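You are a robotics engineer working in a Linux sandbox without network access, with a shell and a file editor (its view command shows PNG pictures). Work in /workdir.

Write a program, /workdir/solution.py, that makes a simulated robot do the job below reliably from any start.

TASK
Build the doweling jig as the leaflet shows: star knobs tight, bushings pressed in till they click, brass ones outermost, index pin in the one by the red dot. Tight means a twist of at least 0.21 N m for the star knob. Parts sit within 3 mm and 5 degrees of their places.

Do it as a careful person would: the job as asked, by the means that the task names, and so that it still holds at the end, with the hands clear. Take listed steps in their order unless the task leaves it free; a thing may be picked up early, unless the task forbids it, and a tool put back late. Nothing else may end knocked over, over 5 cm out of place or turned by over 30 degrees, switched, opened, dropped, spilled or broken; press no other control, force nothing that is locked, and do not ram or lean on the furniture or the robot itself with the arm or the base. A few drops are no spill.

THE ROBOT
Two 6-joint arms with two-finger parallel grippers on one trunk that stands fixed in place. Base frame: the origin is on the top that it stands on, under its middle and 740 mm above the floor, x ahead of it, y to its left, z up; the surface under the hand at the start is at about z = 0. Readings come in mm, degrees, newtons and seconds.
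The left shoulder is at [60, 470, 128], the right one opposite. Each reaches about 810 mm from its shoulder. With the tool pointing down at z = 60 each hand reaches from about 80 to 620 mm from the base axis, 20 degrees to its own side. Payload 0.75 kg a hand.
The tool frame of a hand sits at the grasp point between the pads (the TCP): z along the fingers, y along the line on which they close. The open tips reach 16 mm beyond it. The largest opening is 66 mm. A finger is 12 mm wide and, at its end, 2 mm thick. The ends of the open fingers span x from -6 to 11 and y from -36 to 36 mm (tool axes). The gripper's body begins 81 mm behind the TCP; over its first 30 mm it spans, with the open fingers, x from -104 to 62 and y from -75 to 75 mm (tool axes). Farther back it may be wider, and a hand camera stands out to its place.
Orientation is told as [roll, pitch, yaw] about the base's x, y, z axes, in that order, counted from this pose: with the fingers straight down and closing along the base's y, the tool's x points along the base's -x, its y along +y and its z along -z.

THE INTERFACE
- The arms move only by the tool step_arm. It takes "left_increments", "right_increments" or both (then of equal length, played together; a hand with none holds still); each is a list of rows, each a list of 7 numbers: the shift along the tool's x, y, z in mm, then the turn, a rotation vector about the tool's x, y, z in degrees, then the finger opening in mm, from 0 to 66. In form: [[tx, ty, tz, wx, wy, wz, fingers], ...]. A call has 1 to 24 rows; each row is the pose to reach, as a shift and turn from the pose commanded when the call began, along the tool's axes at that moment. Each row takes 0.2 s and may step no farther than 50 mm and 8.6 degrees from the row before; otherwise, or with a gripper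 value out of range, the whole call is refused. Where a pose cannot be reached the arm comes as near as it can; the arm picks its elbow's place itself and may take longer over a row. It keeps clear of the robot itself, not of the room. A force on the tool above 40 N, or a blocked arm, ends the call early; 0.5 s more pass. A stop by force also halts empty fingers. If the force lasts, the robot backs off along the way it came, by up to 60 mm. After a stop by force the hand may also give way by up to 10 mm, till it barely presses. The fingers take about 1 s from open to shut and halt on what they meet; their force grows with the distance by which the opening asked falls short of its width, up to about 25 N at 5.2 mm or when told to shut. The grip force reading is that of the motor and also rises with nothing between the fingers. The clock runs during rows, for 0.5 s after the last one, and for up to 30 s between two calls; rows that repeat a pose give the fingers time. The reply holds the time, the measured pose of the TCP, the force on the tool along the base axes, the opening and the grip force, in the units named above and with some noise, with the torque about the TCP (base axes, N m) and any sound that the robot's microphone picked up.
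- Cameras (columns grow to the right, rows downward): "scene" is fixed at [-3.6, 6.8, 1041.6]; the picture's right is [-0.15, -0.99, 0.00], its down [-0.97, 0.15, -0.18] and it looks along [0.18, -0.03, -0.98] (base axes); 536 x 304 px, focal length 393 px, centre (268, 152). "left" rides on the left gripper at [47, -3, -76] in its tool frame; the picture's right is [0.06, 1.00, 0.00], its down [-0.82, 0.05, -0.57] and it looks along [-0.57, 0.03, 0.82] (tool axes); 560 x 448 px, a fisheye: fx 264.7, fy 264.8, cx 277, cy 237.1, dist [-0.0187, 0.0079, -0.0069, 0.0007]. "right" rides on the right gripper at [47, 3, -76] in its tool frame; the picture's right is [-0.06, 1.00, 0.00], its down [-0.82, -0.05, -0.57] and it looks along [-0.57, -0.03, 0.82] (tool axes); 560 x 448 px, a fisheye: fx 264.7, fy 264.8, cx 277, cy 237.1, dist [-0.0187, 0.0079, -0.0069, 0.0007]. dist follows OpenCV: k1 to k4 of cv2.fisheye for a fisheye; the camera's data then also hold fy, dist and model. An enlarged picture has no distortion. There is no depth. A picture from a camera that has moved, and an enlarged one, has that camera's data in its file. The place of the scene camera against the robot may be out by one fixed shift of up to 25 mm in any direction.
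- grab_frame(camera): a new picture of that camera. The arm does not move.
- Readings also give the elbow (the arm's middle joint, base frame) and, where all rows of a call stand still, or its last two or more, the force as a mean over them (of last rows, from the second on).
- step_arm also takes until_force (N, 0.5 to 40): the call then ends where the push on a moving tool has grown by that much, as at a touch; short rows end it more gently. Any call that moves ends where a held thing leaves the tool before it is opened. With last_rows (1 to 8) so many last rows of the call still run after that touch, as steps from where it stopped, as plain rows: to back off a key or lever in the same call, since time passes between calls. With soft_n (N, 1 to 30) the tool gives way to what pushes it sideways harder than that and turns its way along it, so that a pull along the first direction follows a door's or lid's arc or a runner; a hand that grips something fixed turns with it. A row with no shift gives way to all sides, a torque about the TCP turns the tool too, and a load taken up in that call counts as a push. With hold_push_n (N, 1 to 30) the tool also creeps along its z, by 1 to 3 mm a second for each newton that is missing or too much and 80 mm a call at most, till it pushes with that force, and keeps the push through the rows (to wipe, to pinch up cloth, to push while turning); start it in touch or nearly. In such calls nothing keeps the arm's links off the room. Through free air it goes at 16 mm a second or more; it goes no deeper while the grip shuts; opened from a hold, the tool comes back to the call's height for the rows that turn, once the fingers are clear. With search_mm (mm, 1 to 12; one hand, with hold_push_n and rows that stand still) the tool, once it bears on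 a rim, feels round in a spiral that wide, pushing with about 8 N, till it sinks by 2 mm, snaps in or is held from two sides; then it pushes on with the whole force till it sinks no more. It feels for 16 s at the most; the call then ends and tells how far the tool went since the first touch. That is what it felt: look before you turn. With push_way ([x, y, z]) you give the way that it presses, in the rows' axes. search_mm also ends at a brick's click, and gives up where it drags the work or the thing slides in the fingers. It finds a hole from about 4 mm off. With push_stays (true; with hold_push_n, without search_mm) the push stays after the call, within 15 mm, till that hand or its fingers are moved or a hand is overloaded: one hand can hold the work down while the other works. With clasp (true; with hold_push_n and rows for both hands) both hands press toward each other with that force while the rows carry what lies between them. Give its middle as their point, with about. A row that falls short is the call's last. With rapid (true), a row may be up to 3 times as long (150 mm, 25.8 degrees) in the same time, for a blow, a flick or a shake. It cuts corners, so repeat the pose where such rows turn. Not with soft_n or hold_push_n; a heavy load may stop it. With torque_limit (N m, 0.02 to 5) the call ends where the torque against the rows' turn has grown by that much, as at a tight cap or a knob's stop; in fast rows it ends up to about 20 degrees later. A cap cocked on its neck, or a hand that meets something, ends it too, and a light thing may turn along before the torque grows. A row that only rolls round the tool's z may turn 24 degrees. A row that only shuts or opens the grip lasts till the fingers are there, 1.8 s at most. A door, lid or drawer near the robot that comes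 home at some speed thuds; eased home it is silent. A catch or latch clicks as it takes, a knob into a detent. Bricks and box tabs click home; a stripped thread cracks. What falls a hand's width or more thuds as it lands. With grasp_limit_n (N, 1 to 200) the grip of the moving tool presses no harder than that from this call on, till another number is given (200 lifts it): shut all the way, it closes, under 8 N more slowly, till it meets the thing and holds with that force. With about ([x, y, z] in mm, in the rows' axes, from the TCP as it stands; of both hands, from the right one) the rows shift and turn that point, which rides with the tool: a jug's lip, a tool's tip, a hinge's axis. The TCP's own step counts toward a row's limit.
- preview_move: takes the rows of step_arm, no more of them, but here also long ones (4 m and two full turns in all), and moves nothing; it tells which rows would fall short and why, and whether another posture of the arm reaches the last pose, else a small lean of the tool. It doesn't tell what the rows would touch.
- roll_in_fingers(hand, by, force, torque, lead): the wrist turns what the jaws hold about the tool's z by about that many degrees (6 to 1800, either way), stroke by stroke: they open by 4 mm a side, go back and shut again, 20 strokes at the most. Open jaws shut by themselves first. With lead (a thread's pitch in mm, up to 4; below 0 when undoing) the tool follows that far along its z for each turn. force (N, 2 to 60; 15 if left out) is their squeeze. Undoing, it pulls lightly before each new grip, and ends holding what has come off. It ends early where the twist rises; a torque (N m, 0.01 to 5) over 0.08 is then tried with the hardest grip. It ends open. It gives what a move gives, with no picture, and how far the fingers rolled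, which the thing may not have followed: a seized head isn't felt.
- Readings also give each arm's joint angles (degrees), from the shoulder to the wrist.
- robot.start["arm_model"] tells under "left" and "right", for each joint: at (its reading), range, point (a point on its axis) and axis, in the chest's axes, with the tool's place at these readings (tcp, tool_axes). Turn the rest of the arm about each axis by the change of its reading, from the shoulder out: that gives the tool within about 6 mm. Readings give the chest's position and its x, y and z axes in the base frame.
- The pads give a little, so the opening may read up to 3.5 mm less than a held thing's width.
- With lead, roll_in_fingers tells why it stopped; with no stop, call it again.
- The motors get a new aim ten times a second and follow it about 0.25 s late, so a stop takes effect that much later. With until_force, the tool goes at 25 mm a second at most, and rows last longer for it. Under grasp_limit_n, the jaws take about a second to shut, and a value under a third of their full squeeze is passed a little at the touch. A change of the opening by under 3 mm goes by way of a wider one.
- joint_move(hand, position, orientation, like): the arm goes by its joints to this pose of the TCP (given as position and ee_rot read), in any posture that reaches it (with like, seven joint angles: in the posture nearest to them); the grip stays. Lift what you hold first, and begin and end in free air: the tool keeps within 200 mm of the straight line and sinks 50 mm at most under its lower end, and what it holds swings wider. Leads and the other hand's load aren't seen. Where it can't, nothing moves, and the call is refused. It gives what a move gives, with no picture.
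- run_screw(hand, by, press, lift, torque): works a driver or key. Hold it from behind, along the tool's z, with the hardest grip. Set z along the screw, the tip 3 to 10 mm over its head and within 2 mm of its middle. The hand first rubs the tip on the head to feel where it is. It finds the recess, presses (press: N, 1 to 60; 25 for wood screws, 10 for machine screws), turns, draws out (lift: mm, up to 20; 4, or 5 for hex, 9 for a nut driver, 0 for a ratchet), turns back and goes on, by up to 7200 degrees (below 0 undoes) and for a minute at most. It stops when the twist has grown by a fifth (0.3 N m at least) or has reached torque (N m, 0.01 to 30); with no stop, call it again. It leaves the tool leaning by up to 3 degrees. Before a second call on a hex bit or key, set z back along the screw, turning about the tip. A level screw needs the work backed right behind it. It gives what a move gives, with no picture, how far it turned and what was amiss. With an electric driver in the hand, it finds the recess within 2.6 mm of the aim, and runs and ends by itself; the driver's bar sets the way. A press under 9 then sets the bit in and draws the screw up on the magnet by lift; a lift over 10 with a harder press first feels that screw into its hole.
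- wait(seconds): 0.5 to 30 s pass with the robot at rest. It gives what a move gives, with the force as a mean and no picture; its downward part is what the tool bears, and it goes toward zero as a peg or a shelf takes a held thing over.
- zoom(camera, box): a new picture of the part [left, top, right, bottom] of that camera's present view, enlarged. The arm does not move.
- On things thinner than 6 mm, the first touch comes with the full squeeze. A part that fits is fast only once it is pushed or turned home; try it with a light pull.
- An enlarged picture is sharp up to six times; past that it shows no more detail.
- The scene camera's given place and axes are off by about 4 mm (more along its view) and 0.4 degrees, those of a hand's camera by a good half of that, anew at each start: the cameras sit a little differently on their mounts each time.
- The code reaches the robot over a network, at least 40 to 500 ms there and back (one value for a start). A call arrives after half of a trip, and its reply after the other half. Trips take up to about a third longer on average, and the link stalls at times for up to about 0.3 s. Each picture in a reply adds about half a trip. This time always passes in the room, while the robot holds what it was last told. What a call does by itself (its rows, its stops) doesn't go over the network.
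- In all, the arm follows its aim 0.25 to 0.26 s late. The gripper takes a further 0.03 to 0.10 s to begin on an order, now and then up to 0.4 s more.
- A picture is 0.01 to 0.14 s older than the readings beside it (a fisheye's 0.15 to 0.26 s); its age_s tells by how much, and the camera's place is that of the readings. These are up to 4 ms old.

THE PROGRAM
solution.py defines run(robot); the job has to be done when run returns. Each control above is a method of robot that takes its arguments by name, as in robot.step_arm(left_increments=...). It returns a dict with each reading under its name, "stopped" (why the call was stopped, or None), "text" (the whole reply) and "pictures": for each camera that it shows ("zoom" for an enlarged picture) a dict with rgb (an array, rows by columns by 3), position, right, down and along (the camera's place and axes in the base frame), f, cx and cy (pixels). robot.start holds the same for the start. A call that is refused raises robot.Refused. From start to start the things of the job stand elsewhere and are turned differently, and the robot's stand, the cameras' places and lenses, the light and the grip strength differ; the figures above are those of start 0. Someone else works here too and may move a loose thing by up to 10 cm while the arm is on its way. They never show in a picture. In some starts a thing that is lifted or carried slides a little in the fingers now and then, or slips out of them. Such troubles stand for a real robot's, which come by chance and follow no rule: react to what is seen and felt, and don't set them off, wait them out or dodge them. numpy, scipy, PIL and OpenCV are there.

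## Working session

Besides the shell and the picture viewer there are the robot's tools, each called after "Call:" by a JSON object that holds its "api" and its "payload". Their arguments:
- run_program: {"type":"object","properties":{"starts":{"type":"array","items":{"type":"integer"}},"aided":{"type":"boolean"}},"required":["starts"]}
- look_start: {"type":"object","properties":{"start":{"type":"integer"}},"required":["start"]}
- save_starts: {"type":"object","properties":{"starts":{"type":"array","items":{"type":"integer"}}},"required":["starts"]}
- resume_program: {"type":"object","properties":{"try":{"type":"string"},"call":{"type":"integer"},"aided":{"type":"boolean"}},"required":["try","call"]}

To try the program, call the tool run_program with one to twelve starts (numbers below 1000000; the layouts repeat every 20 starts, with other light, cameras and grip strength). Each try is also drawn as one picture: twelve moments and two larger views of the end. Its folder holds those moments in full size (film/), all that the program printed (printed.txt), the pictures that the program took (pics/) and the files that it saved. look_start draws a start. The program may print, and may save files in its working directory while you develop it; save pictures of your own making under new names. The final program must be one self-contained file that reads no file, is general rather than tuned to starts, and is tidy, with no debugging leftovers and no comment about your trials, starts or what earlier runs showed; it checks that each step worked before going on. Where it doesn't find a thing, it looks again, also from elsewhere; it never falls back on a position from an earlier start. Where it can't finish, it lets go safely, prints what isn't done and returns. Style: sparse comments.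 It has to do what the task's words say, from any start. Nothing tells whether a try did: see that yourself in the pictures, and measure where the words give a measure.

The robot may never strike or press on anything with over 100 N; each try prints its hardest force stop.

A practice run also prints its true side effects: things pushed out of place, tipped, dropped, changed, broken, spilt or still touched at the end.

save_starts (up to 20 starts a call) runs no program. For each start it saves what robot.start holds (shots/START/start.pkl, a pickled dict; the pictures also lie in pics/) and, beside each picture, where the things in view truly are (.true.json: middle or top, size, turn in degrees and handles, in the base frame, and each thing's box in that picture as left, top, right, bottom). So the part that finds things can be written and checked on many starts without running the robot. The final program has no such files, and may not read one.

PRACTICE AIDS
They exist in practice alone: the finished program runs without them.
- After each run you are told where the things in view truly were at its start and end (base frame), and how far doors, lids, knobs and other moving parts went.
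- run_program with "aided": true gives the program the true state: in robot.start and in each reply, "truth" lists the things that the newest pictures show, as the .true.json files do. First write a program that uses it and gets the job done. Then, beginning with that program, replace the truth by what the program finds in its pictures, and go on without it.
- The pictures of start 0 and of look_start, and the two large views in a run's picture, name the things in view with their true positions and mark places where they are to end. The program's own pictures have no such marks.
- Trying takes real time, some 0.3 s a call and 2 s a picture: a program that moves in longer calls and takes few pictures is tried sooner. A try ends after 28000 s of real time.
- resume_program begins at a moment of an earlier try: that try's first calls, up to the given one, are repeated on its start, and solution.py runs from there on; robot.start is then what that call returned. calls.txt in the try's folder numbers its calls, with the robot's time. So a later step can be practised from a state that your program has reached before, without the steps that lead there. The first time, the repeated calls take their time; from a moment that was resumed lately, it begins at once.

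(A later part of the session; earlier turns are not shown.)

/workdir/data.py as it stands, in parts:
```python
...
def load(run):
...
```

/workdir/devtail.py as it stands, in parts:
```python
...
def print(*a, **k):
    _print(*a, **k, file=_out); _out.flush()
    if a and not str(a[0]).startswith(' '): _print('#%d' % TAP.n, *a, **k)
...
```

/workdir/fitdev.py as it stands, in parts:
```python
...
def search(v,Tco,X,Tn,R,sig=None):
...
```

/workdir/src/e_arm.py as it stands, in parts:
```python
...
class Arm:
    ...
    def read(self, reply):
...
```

View /workdir/runs/042_start244/film.png

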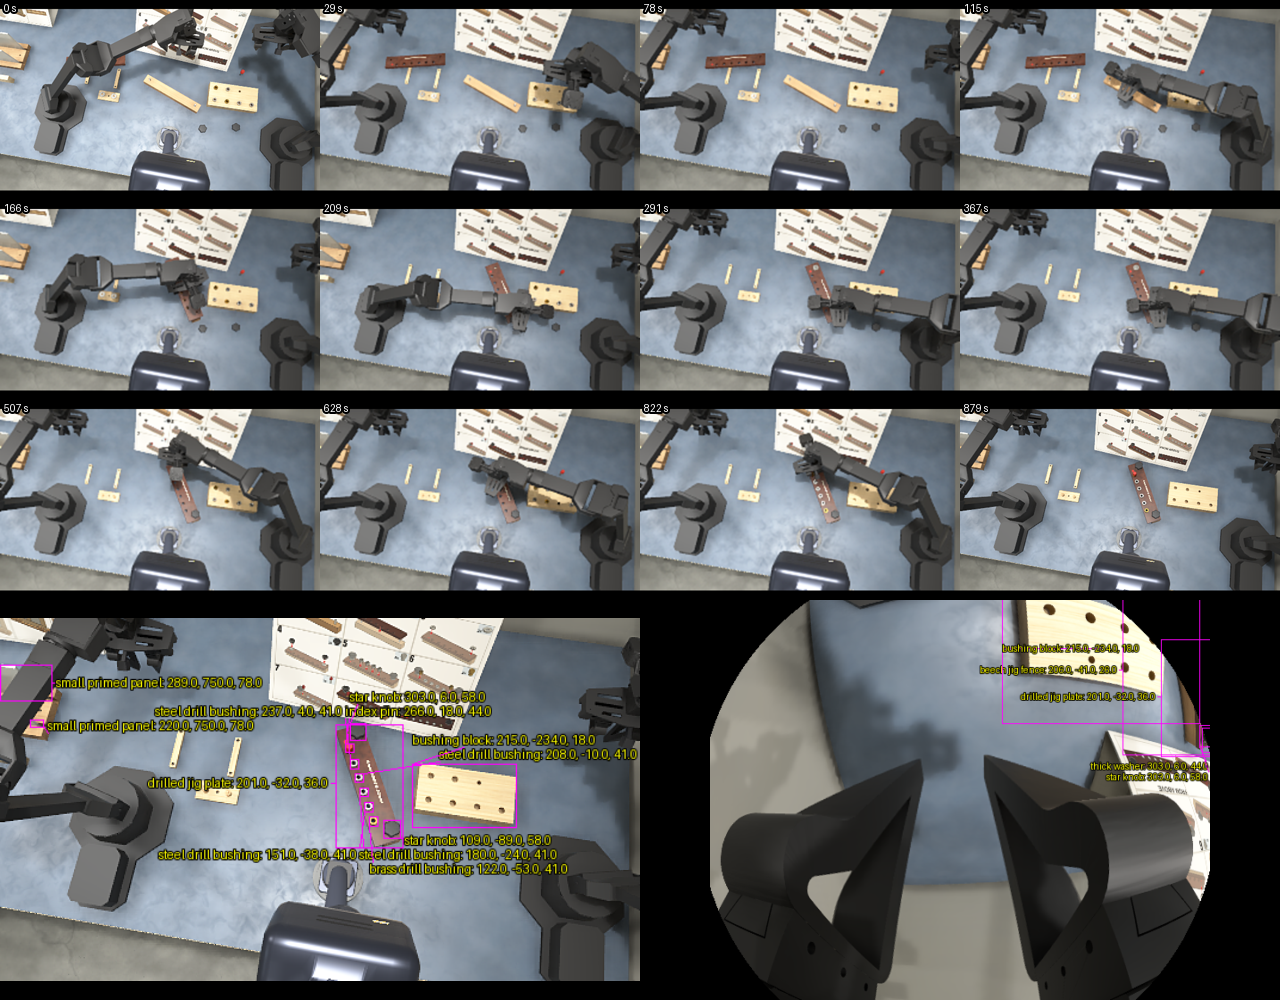

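```bash
cd /workdir; python - <<'E'
import pickle,numpy as np,glob,re
np.set_printoptions(suppress=True,precision=1,linewidth=200)
for d in sorted(glob.glob('runs/03[3-9]_*')+glob.glob('runs/04*')):
    try:
        L=pickle.load(open(d+'/log.pkl','rb')); t=open(d+'/detail.txt').read()
    except Exception: continue
    m=re.search(r'wall (-[\d.]+)',t)
    if not m: continue
    w=float(m.group(1))
    if w<-620: continue
    E=[(r['right_elbow'][1],n,np.array(r['right_position'])) for n,(a,k,r) in enumerate(L) if 'right_elbow' in r]
    E.sort(key=lambda e:e[0])
    low=[e for e in E if e[2][2]<90]
    print(d,w,'min',E[0][0],E[0][1],E[0][2],'| low',low[0] if low else None, 'n<-495',sum(e[0]<-495 for e in E), 'blocked',t.count('STOP: stopped in row') and len(re.findall('STOP.*blocked',t)))
E
```

```text
runs/033_start189 -566.0 min -492.0 14 [ 255.5 -313.   253.4] | low (-442.1, 140, array([  89.3, -207.1,   62.9])) n<-495 0 blocked 0
runs/033_start190 -620.0 min -493.9 14 [ 248.3 -312.2  255.6] | low (-482.9, 134, array([ 103. , -261.6,   59.9])) n<-495 0 blocked 0
runs/033_start191 -566.0 min -495.9 14 [ 248.6 -294.7  254.4] | low (-385.0, 232, array([ 114.9, -127.4,   59. ])) n<-495 1 blocked 0
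runs/033_start192 -572.0 min -509.9 98 [ 220.3 -328.9  220. ] | low (-508.0, 265, array([ 113.9, -282.4,   58.9])) n<-495 8 blocked 0
runs/033_start194 -566.0 min -506.9 79 [ 170.  -340.9  150.5] | low (-432.0, 212, array([  64.8, -170.7,   68.2])) n<-495 1 blocked 0
runs/033_start195 -566.0 min -494.1 42 [ 155.9 -233.8  152. ] | low (-487.9, 215, array([ 155.3, -276.9,   60.4])) n<-495 0 blocked 0
runs/033_start196 -566.0 min -494.0 14 [ 255.3 -312.8  253. ] | low (-332.0, 127, array([177.7, -89.2,  54.6])) n<-495 0 blocked 0
runs/033_start197 -620.0 min -549.0 53 [  97.5 -257.5  150.9] | low (-540.9, 210, array([  88.1, -275.2,   60.5])) n<-495 11 blocked 0
runs/034_start198 -572.0 min -509.0 46 [ 106.3 -323.9  145.1] | low (-508.1, 214, array([ 113.8, -333.4,   56.5])) n<-495 16 blocked 0
runs/034_start199 -566.0 min -490.8 14 [ 248.7 -300.4  253.7] | low (-478.1, 304, array([ 276.5, -380.4,   78.6])) n<-495 0 blocked 0
runs/034_start200 -614.0 min -550.2 40 [  27.1 -271.4  150.9] | low (-523.0, 244, array([ 197.7, -358. ,   82.1])) n<-495 14 blocked 0
runs/034_start201 -566.0 min -494.1 14 [ 257.  -306.1  253.4] | low (-470.0, 321, array([ 286.7, -340.3,   82.8])) n<-495 0 blocked 0
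runs/034_start202 -572.0 min -512.9 798 [ 186.7 -324.6  224. ] | low (-410.1, 534, array([  51. , -166.7,   65.7])) n<-495 11 blocked 1
runs/034_start204 -572.0 min -511.2 77 [ 228.9 -340.1  188.1] | low None n<-495 7 blocked 2
runs/034_start205 -572.0 min -513.1 45 [ 131.5 -242.6  153.5] | low (-510.9, 466, array([ 184.1, -312.2,   60.1])) n<-495 14 blocked 0
runs/038_start207 -566.0 min -495.0 42 [  13.6 -219.   148.8] | low (-484.8, 186, array([  12.4, -239.8,   56.9])) n<-495 0 blocked 0
runs/038_start209 -566.0 min -492.0 14 [ 256.8 -312.3  253.7] | low (-447.0, 128, array([  89.9, -206.3,   63.2])) n<-495 0 blocked 0
runs/038_start210 -620.0 min -497.1 43 [ 109.4 -223.1  151.3] | low (-488.1, 139, array([ 103.4, -259.7,   60. ])) n<-495 1 blocked 0
runs/038_start211 -566.0 min -494.9 14 [ 249.4 -296.4  254.6] | low (-457.9, 284, array([ 296.7, -305.5,   81.4])) n<-495 0 blocked 0
runs/038_start212 -572.0 min -510.0 46 [ 132.4 -273.4  145.8] | low (-508.0, 189, array([ 116.4, -283.5,   59.6])) n<-495 8 blocked 0
runs/039_start214 -566.0 min -494.0 14 [ 249.6 -306.7  254.6] | low (-460.0, 319, array([ 269.3, -297.7,   80.5])) n<-495 0 blocked 0
runs/039_start215 -566.0 min -496.9 42 [ 156.6 -236.9  151.4] | low (-487.1, 203, array([ 152.8, -274.5,   60.1])) n<-495 1 blocked 0
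runs/039_start216 -566.0 min -492.9 14 [ 257.4 -310.8  253.6] | low (-429.9, 311, array([ 300.4, -262.9,   80.5])) n<-495 0 blocked 0
runs/039_start217 -620.0 min -533.9 41 [  95.8 -241.5  150.3] | low (-529.4, 187, array([  86.6, -274.2,   59.5])) n<-495 16 blocked 0
runs/039_start218 -572.0 min -508.0 43 [ 127.4 -325.2  141.8] | low (-507.0, 340, array([ 188.2, -288.7,   77. ])) n<-495 13 blocked 0
runs/039_start219 -566.0 min -492.1 14 [ 248.4 -303.   252.9] | low (-478.1, 280, array([ 275.3, -378.8,   80.6])) n<-495 0 blocked 0
runs/039_start222 -572.0 min -493.9 14 [ 239.9 -303.   256.2] | low (-473.0, 308, array([ 256.8, -320.5,   83.3])) n<-495 0 blocked 0
runs/039_start224 -566.0 min -511.2 209 [  96.8 -277.6   60.4] | low (-511.2, 209, array([  96.8, -277.6,   60.4])) n<-495 7 blocked 0
runs/040_start220 -614.0 min -555.0 40 [  29.5 -271.7  152.4] | low (-526.0, 294, array([ 192.5, -359. ,   79.4])) n<-495 16 blocked 0
runs/040_start221 -566.0 min -493.1 14 [ 258.  -308.7  253.5] | low (-469.0, 292, array([ 285.8, -339.3,   79. ])) n<-495 0 blocked 0
runs/040_start225 -572.0 min -515.1 379 [ 182.  -316.8   83. ] | low (-515.1, 379, array([ 182. , -316.8,   83. ])) n<-495 7 blocked 0
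runs/040_start227 -566.0 min -493.7 38 [ 217.  -249.9  190.3] | low (-487.0, 315, array([ 251.3, -333.9,   82.3])) n<-495 0 blocked 0
runs/040_start229 -566.0 min -493.0 14 [ 256.1 -312.8  254.2] | low (-454.0, 134, array([  90.1, -206.2,   61.2])) n<-495 0 blocked 0
runs/040_start230 -614.0 min -527.0 45 [ 118.6 -255.6  149.9] | low (-481.1, 132, array([ 102.4, -259.9,   60.4])) n<-495 2 blocked 0
runs/040_start231 -566.0 min -496.9 14 [ 249.9 -294.8  256. ] | low (-457.0, 289, array([ 298.1, -305.2,   82.2])) n<-495 1 blocked 0
runs/040_start232 -572.0 min -511.9 191 [ 115.9 -285.2   57.3] | low (-511.9, 191, array([ 115.9, -285.2,   57.3])) n<-495 4 blocked 0
runs/042_start234 -566.0 min -492.9 14 [ 249.8 -303.8  252.4] | low (-458.9, 301, array([ 269.1, -298. ,   81. ])) n<-495 0 blocked 0
runs/042_start237 -620.0 min -534.9 46 [  93.  -241.8  150.1] | low (-301.1, 48, array([289.8, -49.1,  63.6])) n<-495 9 blocked 0
runs/042_start242 -572.0 min -511.1 124 [ 204.5 -321.4  172.9] | low (-473.8, 277, array([ 254.3, -321. ,   86. ])) n<-495 4 blocked 2
runs/042_start244 -572.0 min -512.0 47 [ 101.  -247.6  152.6] | low (-505.2, 322, array([ 190.9, -312.2,   83.1])) n<-495 14 blocked 3
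```

```bash
cd /workdir; sed -n '/== step 5/,$p' runs/042_start237/detail.txt | cut -c1-220 | head -80
```

```text
 == step 5 fit_knob call 145 t 332
  #147 match star knob ok  q0.60 n262 s3 b63 / q0.73 n262 s24 b73 [-0.1  0.  -0.3]
  #153 match star knob ok  q0.89 n245 s1 b73 [0.8 0.6 0.3] grip [-0.1  0.4 -3.6] tilt 0.7
  #156 match plate ok  q0.90 n231 s2 b78 [ 0.1 -0.8  0. ]
  #158 match star knob ok  q0.88 n212 s0 b64 / q0.88 n212 s0 b64 [-0.  0. -0.] grip [-0.2  0.4 -3.5] tilt 0.7
  #158 match plate ok  q0.81 n120 s3 b15 [-0.4 -0.2 -0.1]
  #159 aimed [ 0.7 -1.   6.6] [ 0.4  0.9 -0.2] F [ 10.3 -15.7   1.7] w 28.6
  #160 dipped [ 0.  -0.1 -1.4] [-0.1 -0.  -0.2] F [-9.5 17.7  0.2] w 28.6
  #161 match star knob ok  q0.87 n243 s1 b72 / q0.88 n243 s0 b72 [-0.   0.1 -0. ] grip [-0.2  0.4 -3.5] tilt 0.9
   pull 6.3 rose 0.94 stayed 0.61
   pull 6.3 rose 0.93 stayed 0.61
   stroke 316 [343.3   3.8  67.1] twist 0.04 [-4.   6.3  2. ]
   regrip [342.9   3.3  69.1] rise 7.4 27.7 idle 0.01 [  9.9 -17.2   1.2]
   stroke 614 [344.3   3.9  68.9] twist 0.06 [ 10.  -14.4   0.3]
   regrip [341.4   2.6  70.6] rise 4.6 27.7 idle 0.04 [ 13.  -21.9   0.8]
   stroke 913 [343.9   4.2  71.1] twist 0.08 [ 5.8 -9.3 -0.8]
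   regrip [342.8   3.4  73.3] rise 1.3 0.0 idle 0.01 [-1.8  3.3 -3.3]
Trying again: the fingers have lost the star knob.
  #183 match plate BAD q0.31 n235 s8 b17 / q0.31 n236 s9 b12 [0. 0. 0.]
Trying again: the plate is not where it was.
  #188 trial plate q0.51 n147 s0 b10
  #188 trial plate q0.52 n172 s0 b18
  #206 trial plate q0.43 n163 s0 b17
  #206 trial plate q0.46 n153 s0 b16
  #210 trial plate q0.50 n113 s1 b11
  #210 trial plate q0.47 n136 s1 b13
  #214 trial plate q0.43 n131 s0 b10
  #214 trial plate q0.43 n131 s0 b9
Trying again: the fence is nowhere to be seen.
  #219 trial plate q0.47 n137 s0 b7
  #219 trial plate q0.52 n175 s0 b20
  #237 trial plate q0.44 n163 s0 b16
  #237 trial plate q0.48 n151 s0 b18
  #241 trial plate q0.45 n130 s0 b11
  #241 trial plate q0.49 n130 s0 b15
  #245 trial plate q0.42 n131 s1 b10
  #245 trial plate q0.43 n131 s1 b11
Trying again: the fence is nowhere to be seen.
  #250 trial plate q0.54 n149 s0 b13
  #250 trial plate q0.54 n174 s0 b21
  #268 trial plate q0.44 n163 s0 b16
  #268 trial plate q0.46 n153 s0 b17
  #272 trial plate q0.53 n107 s0 b11
  #272 trial plate q0.46 n136 s0 b11
  #276 trial plate q0.44 n149 s0 b15
  #276 trial plate q0.43 n128 s0 b9
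Trying again: the fence is nowhere to be seen.
  #281 trial plate q0.48 n142 s0 b8
  #281 trial plate q0.50 n183 s0 b16
  #299 trial plate q0.40 n163 s0 b13
  #299 trial plate q0.42 n151 s0 b11
  #303 trial plate q0.49 n133 s0 b13
  #303 trial plate q0.45 n136 s0 b11
  #307 trial plate q0.42 n145 s0 b13
  #307 trial plate q0.45 n128 s0 b12
Trying again: the fence is nowhere to be seen.
  #312 trial plate q0.51 n148 s0 b11
  #312 trial plate q0.50 n180 s0 b15
  #330 trial plate q0.40 n162 s0 b14
  #330 trial plate q0.43 n154 s0 b13
  #334 trial plate q0.48 n113 s0 b10
  #334 trial plate q0.50 n128 s0 b14
  #338 trial plate q0.46 n123 s0 b11
  #338 trial plate q0.42 n133 s0 b11
Trying again: the fence is nowhere to be seen.
  #343 trial plate q0.51 n142 s0 b10
  #343 trial plate q0.52 n180 s0 b19
  #361 trial plate q0.42 n162 s0 b16
  #361 trial plate q0.42 n153 s0 b12
  #365 trial plate q0.47 n121 s1 b10
  #365 trial plate q0.45 n127 s1 b11
  #369 trial plate q0.42 n152 s0 b13
  #369 trial plate q0.42 n133 s0 b10
Stopped: the fence is nowhere to be seen. Not done: star knob, star knob, steel bushing, steel bushing, steel bushing, steel bushing, brass bushing, brass bushing, index pin.
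sim 930 s real 1093 s cpu 79 s
```

```bash
cd /workdir; ls runs/042_start237/pics | sed -n 45,70p; python - <<'E'
import pickle,numpy as np
np.set_printoptions(suppress=True,precision=1,linewidth=200)
L=pickle.load(open(f'runs/042_start237/log.pkl','rb'))
for n in range(158,184):
    name,k,r=L[n]
    side='right' if 'right_increments' in k else 'left' if 'left_increments' in k else None
    if side: print(n,side,len(k[side+'_increments']),np.array(k[side+'_increments'][-1]),np.array(r[side+'_position']),np.array(r[side+'_ee_rot']),np.array(r[side+'_contact_force']),r[side+'_gripper_width'],r[side+'_grip_force'],k.get('grasp_limit_n'),(r['stopped'] or '')[:70], r['t'])
    else: print(n,name)
    for t in r.get('truth',[]):
        if any(w in str(t.get('name','')) for w in ('fence','plate','knob')): print('      ',{a:b for a,b in t.items() if a not in('box','size','handles')})
E
```

```text
057_zoom.json
057_zoom.png
059_zoom.json
059_zoom.png
062_zoom.json
062_zoom.png
065_right.json
065_right.png
073_right.json
073_right.png
076_right.json
076_right.png
082_right.json
082_right.png
087_left.json
087_left.png
089_left.json
089_left.png
098_left.json
098_left.png
100_left.json
100_left.png
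103_left.json
103_left.png
105_left.json
105_left.png
158 zoom
       {'name': 'beech jig fence', 'centre': [245.0, 34.0, 26.0], 'yaw': 161.0, 'tilt': 0, 'foot_top_z': [0.0, 53.0]}
       {'name': 'drilled jig plate', 'centre': [242.0, 23.0, 36.0], 'yaw': -19.0, 'tilt': 0, 'foot_top_z': [30.0, 42.0]}
       {'name': 'star knob', 'centre': [349.0, -3.0, 74.0], 'yaw': 7.0, 'tilt': 0, 'foot_top_z': [62.0, 87.0]}
       {'name': 'star knob', 'centre': [86.0, -274.0, 12.0], 'yaw': 118.0, 'tilt': 0, 'foot_top_z': [0.0, 24.0]}
159 left 10 [ 0.5  0.2  6.1 -0.3 -0.6  0.   0. ] [347.1  -6.3  79.4] [-1.6  1.  99.9] [ 10.3 -15.7   1.7] 28.6 33.1 200  365.1
       {'name': 'beech jig fence', 'centre': [245.0, 34.0, 26.0], 'yaw': 161.0, 'tilt': 0, 'foot_top_z': [0.0, 53.0]}
       {'name': 'drilled jig plate', 'centre': [242.0, 23.0, 36.0], 'yaw': -19.0, 'tilt': 0, 'foot_top_z': [30.0, 42.0]}
       {'name': 'star knob', 'centre': [348.0, -3.0, 72.0], 'yaw': 7.0, 'tilt': 1, 'foot_top_z': [60.0, 84.0]}
       {'name': 'star knob', 'centre': [86.0, -274.0, 12.0], 'yaw': 118.0, 'tilt': 0, 'foot_top_z': [0.0, 24.0]}
160 left 6 [-2.4  1.4 20.3 -0.7 -2.   0.   0. ] [346.6  -5.8  71.3] [-1.2  0.  99.9] [-9.5 17.7  0.2] 28.6 33.1 200  367.2
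       {'name': 'beech jig fence', 'centre': [246.0, 33.0, 26.0], 'yaw': 161.0, 'tilt': 0, 'foot_top_z': [0.0, 53.0]}
       {'name': 'drilled jig plate', 'centre': [242.0, 23.0, 36.0], 'yaw': -19.0, 'tilt': 0, 'foot_top_z': [30.0, 42.0]}
       {'name': 'star knob', 'centre': [348.0, -2.0, 64.0], 'yaw': 7.0, 'tilt': 0, 'foot_top_z': [52.0, 76.0]}
       {'name': 'star knob', 'centre': [86.0, -274.0, 12.0], 'yaw': 118.0, 'tilt': 0, 'foot_top_z': [0.0, 24.0]}
161 zoom
       {'name': 'beech jig fence', 'centre': [246.0, 33.0, 26.0], 'yaw': 161.0, 'tilt': 0, 'foot_top_z': [0.0, 53.0]}
       {'name': 'drilled jig plate', 'centre': [242.0, 23.0, 36.0], 'yaw': -19.0, 'tilt': 0, 'foot_top_z': [30.0, 42.0]}
       {'name': 'star knob', 'centre': [348.0, -2.0, 64.0], 'yaw': 7.0, 'tilt': 0, 'foot_top_z': [52.0, 76.0]}
       {'name': 'star knob', 'centre': [86.0, -274.0, 12.0], 'yaw': 118.0, 'tilt': 0, 'foot_top_z': [0.0, 24.0]}
162 left 15 [  0.   0.   1.   0.   0. 299.   0.] [346.6  -4.8  66.7] [ -1.    0.9 161.3] [-9.8 16.6 -0.8] 27.3 4.4 6  372.1
       {'name': 'beech jig fence', 'centre': [245.0, 34.0, 26.0], 'yaw': 161.0, 'tilt': 0, 'foot_top_z': [0.0, 53.0]}
       {'name': 'drilled jig plate', 'centre': [242.0, 24.0, 36.0], 'yaw': -19.0, 'tilt': 0, 'foot_top_z': [30.0, 42.0]}
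       {'name': 'star knob', 'centre': [347.0, -1.0, 63.0], 'yaw': 69.0, 'tilt': 0, 'foot_top_z': [51.0, 75.0]}
       {'name': 'star knob', 'centre': [86.0, -274.0, 12.0], 'yaw': 118.0, 'tilt': 0, 'foot_top_z': [0.0, 24.0]}
163 left 5 [  2.2   0.7 -26.9  -1.4   2.1  -0.5   0. ] [345.9  -3.6  70.3] [ -1.2   0.8 161.2] [  9.6 -17.3  -5.3] 27.1 4.4 6  374.0
       {'name': 'beech jig fence', 'centre': [245.0, 35.0, 28.0], 'yaw': 161.0, 'tilt': 1, 'foot_top_z': [0.0, 57.0]}
       {'name': 'drilled jig plate', 'centre': [241.0, 24.0, 38.0], 'yaw': -19.0, 'tilt': 1, 'foot_top_z': [30.0, 46.0]}
       {'name': 'star knob', 'centre': [347.0, 0.0, 67.0], 'yaw': 69.0, 'tilt': 1, 'foot_top_z': [54.0, 79.0]}
       {'name': 'star knob', 'centre': [86.0, -274.0, 12.0], 'yaw': 118.0, 'tilt': 0, 'foot_top_z': [0.0, 24.0]}
164 left 5 [-1.  -1.  -3.   0.2 -0.1  0.1  0. ] [345.3  -2.3  73. ] [ -1.5   0.6 161.3] [ -0.9   0.9 -10.8] 27.3 4.2 6  375.9
       {'name': 'beech jig fence', 'centre': [245.0, 35.0, 30.0], 'yaw': 161.0, 'tilt': 2, 'foot_top_z': [0.0, 59.0]}
       {'name': 'drilled jig plate', 'centre': [241.0, 25.0, 40.0], 'yaw': -19.0, 'tilt': 2, 'foot_top_z': [30.0, 49.0]}
       {'name': 'star knob', 'centre': [346.0, 1.0, 69.0], 'yaw': 69.0, 'tilt': 1, 'foot_top_z': [57.0, 82.0]}
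       {'name': 'star knob', 'centre': [86.0, -274.0, 12.0], 'yaw': 118.0, 'tilt': 0, 'foot_top_z': [0.0, 24.0]}
165 grab_frame
       {'name': 'beech jig fence', 'centre': [245.0, 35.0, 30.0], 'yaw': 161.0, 'tilt': 2, 'foot_top_z': [0.0, 60.0]}
       {'name': 'drilled jig plate', 'centre': [241.0, 25.0, 40.0], 'yaw': -19.0, 'tilt': 2, 'foot_top_z': [30.0, 49.0]}
       {'name': 'star knob', 'centre': [346.0, 1.0, 69.0], 'yaw': 69.0, 'tilt': 2, 'foot_top_z': [57.0, 82.0]}
       {'name': 'star knob', 'centre': [86.0, -274.0, 12.0], 'yaw': 118.0, 'tilt': 0, 'foot_top_z': [0.0, 24.0]}
166 zoom
       {'name': 'beech jig fence', 'centre': [245.0, 35.0, 30.0], 'yaw': 161.0, 'tilt': 2, 'foot_top_z': [0.0, 60.0]}
       {'name': 'drilled jig plate', 'centre': [241.0, 25.0, 40.0], 'yaw': -19.0, 'tilt': 2, 'foot_top_z': [30.0, 50.0]}
       {'name': 'star knob', 'centre': [346.0, 1.0, 70.0], 'yaw': 69.0, 'tilt': 2, 'foot_top_z': [57.0, 82.0]}
       {'name': 'star knob', 'centre': [86.0, -274.0, 12.0], 'yaw': 118.0, 'tilt': 0, 'foot_top_z': [0.0, 24.0]}
167 left 4 [-4.9 -3.4 31.6  2.6 -2.9 -0.   0. ] [346.9  -1.1  66.9] [ -2.    0.2 161.5] [-4.3  7.7  2.4] 27.1 4.5 6  379.6
       {'name': 'beech jig fence', 'centre': [245.0, 36.0, 26.0], 'yaw': 162.0, 'tilt': 0, 'foot_top_z': [0.0, 53.0]}
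       {'name': 'drilled jig plate', 'centre': [242.0, 26.0, 36.0], 'yaw': -18.0, 'tilt': 0, 'foot_top_z': [30.0, 42.0]}
       {'name': 'star knob', 'centre': [348.0, 3.0, 63.0], 'yaw': 69.0, 'tilt': 0, 'foot_top_z': [51.0, 75.0]}
       {'name': 'star knob', 'centre': [86.0, -274.0, 12.0], 'yaw': 118.0, 'tilt': 0, 'foot_top_z': [0.0, 24.0]}
168 left 2 [ 0.   0.   0.1  0.   0.  17.5  0. ] [346.9  -1.   66.7] [ -2.1  -0.5 144.2] [-4.   6.3  2. ] 27.1 4.9 6  380.9
       {'name': 'beech jig fence', 'centre': [245.0, 36.0, 26.0], 'yaw': 162.0, 'tilt': 0, 'foot_top_z': [0.0, 53.0]}
       {'name': 'drilled jig plate', 'centre': [242.0, 26.0, 36.0], 'yaw': -18.0, 'tilt': 0, 'foot_top_z': [30.0, 42.0]}
       {'name': 'star knob', 'centre': [348.0, 3.0, 63.0], 'yaw': 52.0, 'tilt': 0, 'foot_top_z': [51.0, 75.0]}
       {'name': 'star knob', 'centre': [86.0, -274.0, 12.0], 'yaw': 118.0, 'tilt': 0, 'foot_top_z': [0.0, 24.0]}
169 left 3 [  2.4  -1.6 -15.2  -0.5   1.5  -0.5  54. ] [346.8  -0.6  66.9] [ -2.1  -0.5 144.3] [ 11.4 -19.5   1. ] 54.2 0.1 6  382.9
       {'name': 'beech jig fence', 'centre': [245.0, 37.0, 26.0], 'yaw': 162.0, 'tilt': 0, 'foot_top_z': [0.0, 53.0]}
       {'name': 'drilled jig plate', 'centre': [241.0, 26.0, 36.0], 'yaw': -18.0, 'tilt': 0, 'foot_top_z': [30.0, 42.0]}
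       {'name': 'star knob', 'centre': [347.0, 3.0, 63.0], 'yaw': 52.0, 'tilt': 0, 'foot_top_z': [51.0, 75.0]}
       {'name': 'star knob', 'centre': [86.0, -274.0, 12.0], 'yaw': 118.0, 'tilt': 0, 'foot_top_z': [0.0, 24.0]}
170 left 16 [   0.    0.    0.    0.    0. -300.    0.] [346.4  -1.4  68.7] [-0.6 -1.9 84. ] [  9.9 -17.2   1.2] 27.7 5.9 6  388.8
       {'name': 'beech jig fence', 'centre': [245.0, 37.0, 26.0], 'yaw': 162.0, 'tilt': 0, 'foot_top_z': [0.0, 53.0]}
       {'name': 'drilled jig plate', 'centre': [241.0, 26.0, 36.0], 'yaw': -18.0, 'tilt': 0, 'foot_top_z': [30.0, 42.0]}
       {'name': 'star knob', 'centre': [348.0, 3.0, 63.0], 'yaw': 52.0, 'tilt': 0, 'foot_top_z': [51.0, 75.0]}
       {'name': 'star knob', 'centre': [86.0, -274.0, 12.0], 'yaw': 118.0, 'tilt': 0, 'foot_top_z': [0.0, 24.0]}
171 left 15 [  0.   0.   1.   0.   0. 299.   0.] [347.8  -0.8  68.5] [ -2.2  -0.2 145.9] [ 10.  -14.4   0.3] 27.7 5.1 6  394.7
       {'name': 'beech jig fence', 'centre': [245.0, 37.0, 27.0], 'yaw': 162.0, 'tilt': 1, 'foot_top_z': [0.0, 54.0]}
       {'name': 'drilled jig plate', 'centre': [242.0, 26.0, 37.0], 'yaw': -18.0, 'tilt': 1, 'foot_top_z': [30.0, 44.0]}
       {'name': 'star knob', 'centre': [348.0, 4.0, 62.0], 'yaw': 114.0, 'tilt': 1, 'foot_top_z': [50.0, 75.0]}
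       {'name': 'star knob', 'centre': [86.0, -274.0, 12.0], 'yaw': 118.0, 'tilt': 0, 'foot_top_z': [0.0, 24.0]}
172 left 3 [ 0.3  0.  -3.8 -0.1  0.3 -0.7 54. ] [344.4  -2.4  68.5] [ -2.1  -0.2 145.7] [ 4.1 -6.4 -3.9] 53.8 0.0 6  396.6
       {'name': 'beech jig fence', 'centre': [248.0, 41.0, 27.0], 'yaw': 164.0, 'tilt': 1, 'foot_top_z': [0.0, 53.0]}
       {'name': 'drilled jig plate', 'centre': [245.0, 30.0, 36.0], 'yaw': -16.0, 'tilt': 1, 'foot_top_z': [30.0, 42.0]}
       {'name': 'star knob', 'centre': [352.0, 11.0, 62.0], 'yaw': 116.0, 'tilt': 1, 'foot_top_z': [50.0, 74.0]}
       {'name': 'star knob', 'centre': [86.0, -274.0, 12.0], 'yaw': 118.0, 'tilt': 0, 'foot_top_z': [0.0, 24.0]}
173 left 16 [   0.    0.    0.    0.    0. -300.    0.] [344.9  -2.1  70.2] [-0.8 -1.8 85.7] [ 13.  -21.9   0.8] 27.7 6.1 6  402.5
       {'name': 'beech jig fence', 'centre': [244.0, 43.0, 26.0], 'yaw': 165.0, 'tilt': 0, 'foot_top_z': [0.0, 53.0]}
       {'name': 'drilled jig plate', 'centre': [241.0, 33.0, 36.0], 'yaw': -15.0, 'tilt': 0, 'foot_top_z': [30.0, 42.0]}
       {'name': 'star knob', 'centre': [348.0, 15.0, 62.0], 'yaw': 170.0, 'tilt': 0, 'foot_top_z': [50.0, 74.0]}
       {'name': 'star knob', 'centre': [86.0, -274.0, 12.0], 'yaw': 118.0, 'tilt': 0, 'foot_top_z': [0.0, 24.0]}
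174 left 15 [  0.   0.   1.   0.   0. 299.   0.] [347.4  -0.5  70.7] [ -2.1  -0.1 147.4] [ 5.8 -9.3 -0.8] 27.5 5.7 6  406.8
       {'name': 'beech jig fence', 'centre': [235.0, 46.0, 27.0], 'yaw': 161.0, 'tilt': 1, 'foot_top_z': [0.0, 53.0]}
       {'name': 'drilled jig plate', 'centre': [231.0, 37.0, 37.0], 'yaw': -19.0, 'tilt': 1, 'foot_top_z': [30.0, 43.0]}
       {'name': 'star knob', 'centre': [337.0, 11.0, 61.0], 'yaw': -126.0, 'tilt': 1, 'foot_top_z': [49.0, 74.0]}
       {'name': 'star knob', 'centre': [86.0, -274.0, 12.0], 'yaw': 118.0, 'tilt': 0, 'foot_top_z': [0.0, 24.0]}
175 left 3 [ 0.1  0.  -1.8 -0.   0.1 -0.5 54. ] [347.4  -0.5  70.9] [ -2.1  -0.1 147.4] [ 4.2 -7.7 -1.8] 53.5 0.0 6  408.7
       {'name': 'beech jig fence', 'centre': [235.0, 46.0, 26.0], 'yaw': 161.0, 'tilt': 0, 'foot_top_z': [0.0, 53.0]}
       {'name': 'drilled jig plate', 'centre': [231.0, 36.0, 36.0], 'yaw': -19.0, 'tilt': 0, 'foot_top_z': [30.0, 42.0]}
       {'name': 'star knob', 'centre': [337.0, 11.0, 61.0], 'yaw': -126.0, 'tilt': 0, 'foot_top_z': [49.0, 73.0]}
       {'name': 'star knob', 'centre': [86.0, -274.0, 12.0], 'yaw': 118.0, 'tilt': 0, 'foot_top_z': [0.0, 24.0]}
176 left 16 [   0.    0.    0.    0.    0. -300.    0.] [346.3  -1.3  72.9] [-1.1 -1.8 87.3] [-1.8  3.3 -3.3] 0.0 0.0 6  416.1
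       {'name': 'beech jig fence', 'centre': [224.0, 12.0, 29.0], 'yaw': 160.0, 'tilt': 58, 'foot_top_z': [0.0, 58.0]}
       {'name': 'drilled jig plate', 'centre': [218.0, -4.0, 27.0], 'yaw': -20.0, 'tilt': 52, 'foot_top_z': [0.0, 53.0]}
       {'name': 'star knob', 'centre': [315.0, -53.0, 48.0], 'yaw': -134.0, 'tilt': 58, 'foot_top_z': [26.0, 69.0]}
       {'name': 'star knob', 'centre': [86.0, -274.0, 12.0], 'yaw': 118.0, 'tilt': 0, 'foot_top_z': [0.0, 24.0]}
177 wait
       {'name': 'beech jig fence', 'centre': [224.0, 12.0, 29.0], 'yaw': 160.0, 'tilt': 58, 'foot_top_z': [0.0, 58.0]}
       {'name': 'drilled jig plate', 'centre': [218.0, -4.0, 27.0], 'yaw': -20.0, 'tilt': 52, 'foot_top_z': [0.0, 53.0]}
       {'name': 'star knob', 'centre': [315.0, -53.0, 48.0], 'yaw': -134.0, 'tilt': 58, 'foot_top_z': [26.0, 69.0]}
       {'name': 'star knob', 'centre': [86.0, -274.0, 12.0], 'yaw': 118.0, 'tilt': 0, 'foot_top_z': [0.0, 24.0]}
178 left 3 [-0.3  1.1  1.7 -0.1 -0.5  0.1 45. ] [346.2  -1.1  73.6] [-0.9 -1.8 87.3] [-0.3  1.  -1. ] 44.5 0.1 200  419.6
       {'name': 'beech jig fence', 'centre': [224.0, 12.0, 29.0], 'yaw': 160.0, 'tilt': 58, 'foot_top_z': [0.0, 58.0]}
       {'name': 'drilled jig plate', 'centre': [218.0, -4.0, 27.0], 'yaw': -20.0, 'tilt': 52, 'foot_top_z': [0.0, 53.0]}
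       {'name': 'star knob', 'centre': [315.0, -53.0, 48.0], 'yaw': -134.0, 'tilt': 58, 'foot_top_z': [26.0, 69.0]}
       {'name': 'star knob', 'centre': [86.0, -274.0, 12.0], 'yaw': 118.0, 'tilt': 0, 'foot_top_z': [0.0, 24.0]}
179 left 9 [ -0.7  -1.5 -46.7   0.5   1.   -0.3  45. ] [346.1  -1.2 113.1] [-1.1 -1.6 87.4] [-1.8  4.1 -6. ] 44.5 0.0 200  422.3
       {'name': 'beech jig fence', 'centre': [224.0, 12.0, 29.0], 'yaw': 160.0, 'tilt': 58, 'foot_top_z': [0.0, 58.0]}
       {'name': 'drilled jig plate', 'centre': [218.0, -4.0, 27.0], 'yaw': -20.0, 'tilt': 52, 'foot_top_z': [0.0, 53.0]}
       {'name': 'star knob', 'centre': [315.0, -53.0, 48.0], 'yaw': -134.0, 'tilt': 58, 'foot_top_z': [26.0, 69.0]}
       {'name': 'star knob', 'centre': [86.0, -274.0, 12.0], 'yaw': 118.0, 'tilt': 0, 'foot_top_z': [0.0, 24.0]}
180 left 7 [ -0.5   0.  -15.1  -1.   -1.5  -0.1  45. ] [345.9  -0.9 142.2] [-1.  -1.7 87.6] [-13.4  22.1  -6.9] 44.5 0.1 200  424.6
       {'name': 'beech jig fence', 'centre': [224.0, 12.0, 29.0], 'yaw': 160.0, 'tilt': 58, 'foot_top_z': [0.0, 58.0]}
       {'name': 'drilled jig plate', 'centre': [218.0, -4.0, 27.0], 'yaw': -20.0, 'tilt': 52, 'foot_top_z': [0.0, 53.0]}
       {'name': 'star knob', 'centre': [315.0, -53.0, 48.0], 'yaw': -134.0, 'tilt': 58, 'foot_top_z': [26.0, 69.0]}
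       {'name': 'star knob', 'centre': [86.0, -274.0, 12.0], 'yaw': 118.0, 'tilt': 0, 'foot_top_z': [0.0, 24.0]}
181 left 17 [-413.1   49.2  -65.3   -0.1   -0.9   84.9   45. ] [313.4 410.8 216.5] [ 1.7 -1.4  2.9] [ 9.4 -3.1  3.7] 44.5 0.1 200  429.1
       {'name': 'beech jig fence', 'centre': [224.0, 12.0, 29.0], 'yaw': 160.0, 'tilt': 58, 'foot_top_z': [0.0, 58.0]}
       {'name': 'drilled jig plate', 'centre': [218.0, -4.0, 27.0], 'yaw': -20.0, 'tilt': 52, 'foot_top_z': [0.0, 53.0]}
       {'name': 'star knob', 'centre': [315.0, -53.0, 48.0], 'yaw': -134.0, 'tilt': 58, 'foot_top_z': [26.0, 69.0]}
       {'name': 'star knob', 'centre': [86.0, -274.0, 12.0], 'yaw': 118.0, 'tilt': 0, 'foot_top_z': [0.0, 24.0]}
182 right 17 [-27.1 417.1 110.4  -2.5  -0.2 -84.7  45. ] [343.1   3.  107.3] [-1.5 -0.7 85.4] [-11.8 -18.6  -4.5] 45.6 0.1 200  433.5
       {'name': 'beech jig fence', 'centre': [224.0, 12.0, 29.0], 'yaw': 160.0, 'tilt': 58, 'foot_top_z': [0.0, 58.0]}
       {'name': 'drilled jig plate', 'centre': [218.0, -4.0, 27.0], 'yaw': -20.0, 'tilt': 52, 'foot_top_z': [0.0, 53.0]}
       {'name': 'star knob', 'centre': [315.0, -53.0, 48.0], 'yaw': -134.0, 'tilt': 58, 'foot_top_z': [26.0, 69.0]}
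       {'name': 'star knob', 'centre': [86.0, -274.0, 12.0], 'yaw': 118.0, 'tilt': 0, 'foot_top_z': [0.0, 24.0]}
183 grab_frame
       {'name': 'beech jig fence', 'centre': [224.0, 12.0, 29.0], 'yaw': 160.0, 'tilt': 58, 'foot_top_z': [0.0, 58.0]}
       {'name': 'drilled jig plate', 'centre': [218.0, -4.0, 27.0], 'yaw': -20.0, 'tilt': 52, 'foot_top_z': [0.0, 53.0]}
       {'name': 'star knob', 'centre': [315.0, -53.0, 48.0], 'yaw': -134.0, 'tilt': 58, 'foot_top_z': [26.0, 69.0]}
       {'name': 'star knob', 'centre': [86.0, -274.0, 12.0], 'yaw': 118.0, 'tilt': 0, 'foot_top_z': [0.0, 24.0]}
```

```bash
cd /workdir; cat off.py ed.py st.py; cat x_slip.py; ls runs/040_start225/ck_* runs/042_start242/ck_*
```

```text
"""offline: load a checkpoint and pictures of a run"""
import pickle,sys,glob,os
_src=''.join(open(f).read() for f in sorted(glob.glob('/workdir/src/[a-z]_*.py')))
exec(_src)
np.set_printoptions(suppress=True,linewidth=200,precision=2)
class Fake:
    Refused=ValueError
    def grab_frame(s,camera): return s.reply
    def zoom(s,camera,box): return s.reply
FAKE=Fake()
class Unpick(pickle.Unpickler):
    def persistent_load(s,p): return FAKE if p=='robot' else globals()[p[6:]] if p[:5]=='class' else globals()[p[6:]].shape
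def ck(run,tag):
    job=Unpick(open(f'runs/{run}/ck_{tag}.pkl','rb')).load()[1]
    if not hasattr(job,'leaflets'): job.leaflets=[T for s,T in job.fixtures[3:]]
    return job
_logs={}
def log(run):
    if run not in _logs: _logs[run]=pickle.load(open(f'runs/{run}/log.pkl','rb'))
    return _logs[run]
def picfile(run,n):
    fs=sorted((f for f in glob.glob(f'runs/{run}/pics/*.png') if not f.split('/')[-1].startswith('000_')),key=lambda f:int(f.split('/')[-1].split('_')[0]))
    total=sum(bool(x[2].get('cams')) for x in log(run)); fs=fs[len(fs)-total:] if len(fs)>total else fs
    return fs[sum(bool(x[2].get('cams')) for x in log(run)[:n])]
def pic(job,run,n,base=0):
    L=log(run); name,k,e=L[n-base]; last=next(x[2] for x in L[n-base::-1] if 'left_position' in x[2])
    for arm in job.arms: arm.read(last)
    (c,cam),=e['cams'].items(); f=picfile(run,n-base)
    FAKE.reply={'pictures':{x:dict(cam,rgb=cv2.imread(f)[:,:,::-1]) for x in ('left','right','zoom')}}
    return job.picture(job.left if k['camera']=='left' else job.right)
def overlay(v,fits,k=1):
    im=cv2.resize(v.rgb,None,fx=k,fy=k,interpolation=cv2.INTER_CUBIC)[:,:,::-1].copy()
    for f in fits:
        if f is None or not f.count: continue
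        for u,m in zip(v.project(apply(f.T,f.X)),f.met):
            cv2.circle(im,tuple(int(x) for x in np.round(((u+.5)*k-.5)*16)),14,(0,255,0) if m>.5 else (0,0,255),-1,cv2.LINE_AA,4)
    return im
def sheet(ims,nc,out='view/a.png',maxw=1300):
    h=max(i.shape[0] for i in ims); w=max(i.shape[1] for i in ims)
    ims=[cv2.copyMakeBorder(i,0,h-i.shape[0],0,w-i.shape[1],0) for i in ims]
    while len(ims)%nc: ims.append(ims[0]*0)
    m=np.vstack([np.hstack(ims[i:i+nc]) for i in range(0,len(ims),nc)]); s=min(1,maxw/m.shape[1],maxw/m.shape[0])
    cv2.imwrite(out,cv2.resize(m,None,fx=s,fy=s,interpolation=cv2.INTER_AREA))
def info(f): return 'none' if f is None else 'q%.2f n%d s%.0f b%.1f'%(f.quality,f.count,f.surprise,f.breadth)
def sub(f,a,b):
    f=[x for x in __import__('glob').glob('/workdir/src/%s_*.py'%f)][0] if len(f)==1 else f
    s=open(f).read(); assert s.count(a)==1,(f,a[:70],s.count(a)); open(f,'w').write(s.replace(a,b))
def cut(f,a,b,new):
    f=[x for x in __import__('glob').glob('/workdir/src/%s_*.py'%f)][0] if len(f)==1 else f
    s=open(f).read(); assert s.count(a)==1,(f,a,s.count(a)); i=s.index(a); j=s.index(b,i+1) if b else len(s); open(f,'w').write(s[:i]+new+s[j:])
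import sys,glob,re,numpy as np
rows=[]
for r in sys.argv[1:]:
  for d in sorted(glob.glob(f'runs/{r}_start*')):
    name=None
    for s in re.split(r'(?=  #\d+ aimed)',open(d+'/detail.txt').read()):
        m=re.match(r'  #(\d+) aimed \[(.*?)\]',s)
        if m:
            a=np.array(m[2].split(),float); dp=np.array(re.search(r'dipped \[(.*?)\]',s)[1].split(),float)
            head=s.split(' == step')[0]
            rows.append((d[-3:],m[1],name,np.linalg.norm(a[:2]),np.linalg.norm(dp[:2]),dp[2],head.count('wiggled'),'FAIL' if re.search('did not go in|sticks',head) else ''))
        g=re.findall(r'match (.*?) ok .*grip',s)
        if g: name=g[-1].split()[-1]
for k in ('plate','washer','knob','bushing','pin'):
    R=[r for r in rows if r[2]==k]
    print(k,len(R),'aim err med %.1f 90%% %.1f'%tuple(np.percentile([r[3] for r in R],[50,90])),'dip err med %.1f 90%% %.1f'%tuple(np.percentile([r[4] for r in R],[50,90])),'wiggled',sum(r[6]>0 for r in R),'fail',sum(bool(r[7]) for r in R))
    print('   ',[(r[0],r[1],round(r[3],1),round(r[4],1),r[6],r[7]) for r in R if r[6] or r[7]].__repr__().replace('np.float64','').replace("'",'').replace('(','').replace('),',' |').replace(')',''))
_follow, _take = Arm.follow, Job.take
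PLAN = {}
def take(self, part, target, lean):
    if part not in PLAN:
        rng = np.random.default_rng(int(abs(self.robot.start['left_position'][0]) * 1000) + len(PLAN))
        big = part.kind.big
        PLAN[part] = [rng.choice([1, 2, 2, 2, 3]) if not big or rng.random() < .4 else -1, 0, rng.uniform(.25, .9)]
    return _take(self, part, target, lean)
def follow(self, path, pace=36.0, **options):
    part = self.held
    if part in PLAN:
        plan = PLAN[part]; plan[1] += 1
        if plan[1] == plan[0]:
            k = max(2, int(len(path) * plan[2])) if plan[0] == 2 else len(path)
            _follow(self, path[:k], pace)
            if len(path[k - 1:k + 6]) > 1:
                try: _follow(self, path[k - 1:k + 6], pace, opening=part.kind.width + 6)
                except Trouble: pass
            else: self.fingers(part.kind.width + 5)
            self.fingers(0)
            raise Trouble('INJECTED %s phase %d at %s' % (part.name, plan[0], self.T[:3, 3].round()))
    return _follow(self, path, pace, **options)
Arm.follow, Job.take, TRIES = follow, take, 5
_ps2 = Job.persist
def ps2(self, step, *a):
    try: _ps2(self, step, *a)
    except Trouble as t:
        if self.stepno < 3 or 'dev stop' in str(t): raise
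        print('GAVE UP', step.__name__, t); self.withdraw()
Job.persist = ps2
runs/040_start225/ck_0.pkl
runs/040_start225/ck_110.pkl
runs/040_start225/ck_131.pkl
runs/040_start225/ck_219.pkl
runs/040_start225/ck_232_r.pkl
runs/040_start225/ck_256_r.pkl
runs/040_start225/ck_336.pkl
runs/040_start225/ck_359.pkl
runs/040_start225/ck_378.pkl
runs/040_start225/ck_400.pkl
runs/040_start225/ck_426.pkl
runs/040_start225/ck_451.pkl
runs/040_start225/ck_46.pkl
runs/040_start225/ck_474.pkl
runs/040_start225/ck_61.pkl
runs/040_start225/ck_90.pkl
runs/042_start242/ck_0.pkl
runs/042_start242/ck_102.pkl
runs/042_start242/ck_120.pkl
runs/042_start242/ck_122_r.pkl
runs/042_start242/ck_124_r.pkl
runs/042_start242/ck_183.pkl
runs/042_start242/ck_235.pkl
runs/042_start242/ck_256.pkl
runs/042_start242/ck_276.pkl
runs/042_start242/ck_299.pkl
runs/042_start242/ck_317.pkl
runs/042_start242/ck_337.pkl
runs/042_start242/ck_356.pkl
runs/042_start242/ck_42.pkl
runs/042_start242/ck_59.pkl
runs/042_start242/ck_81.pkl
```

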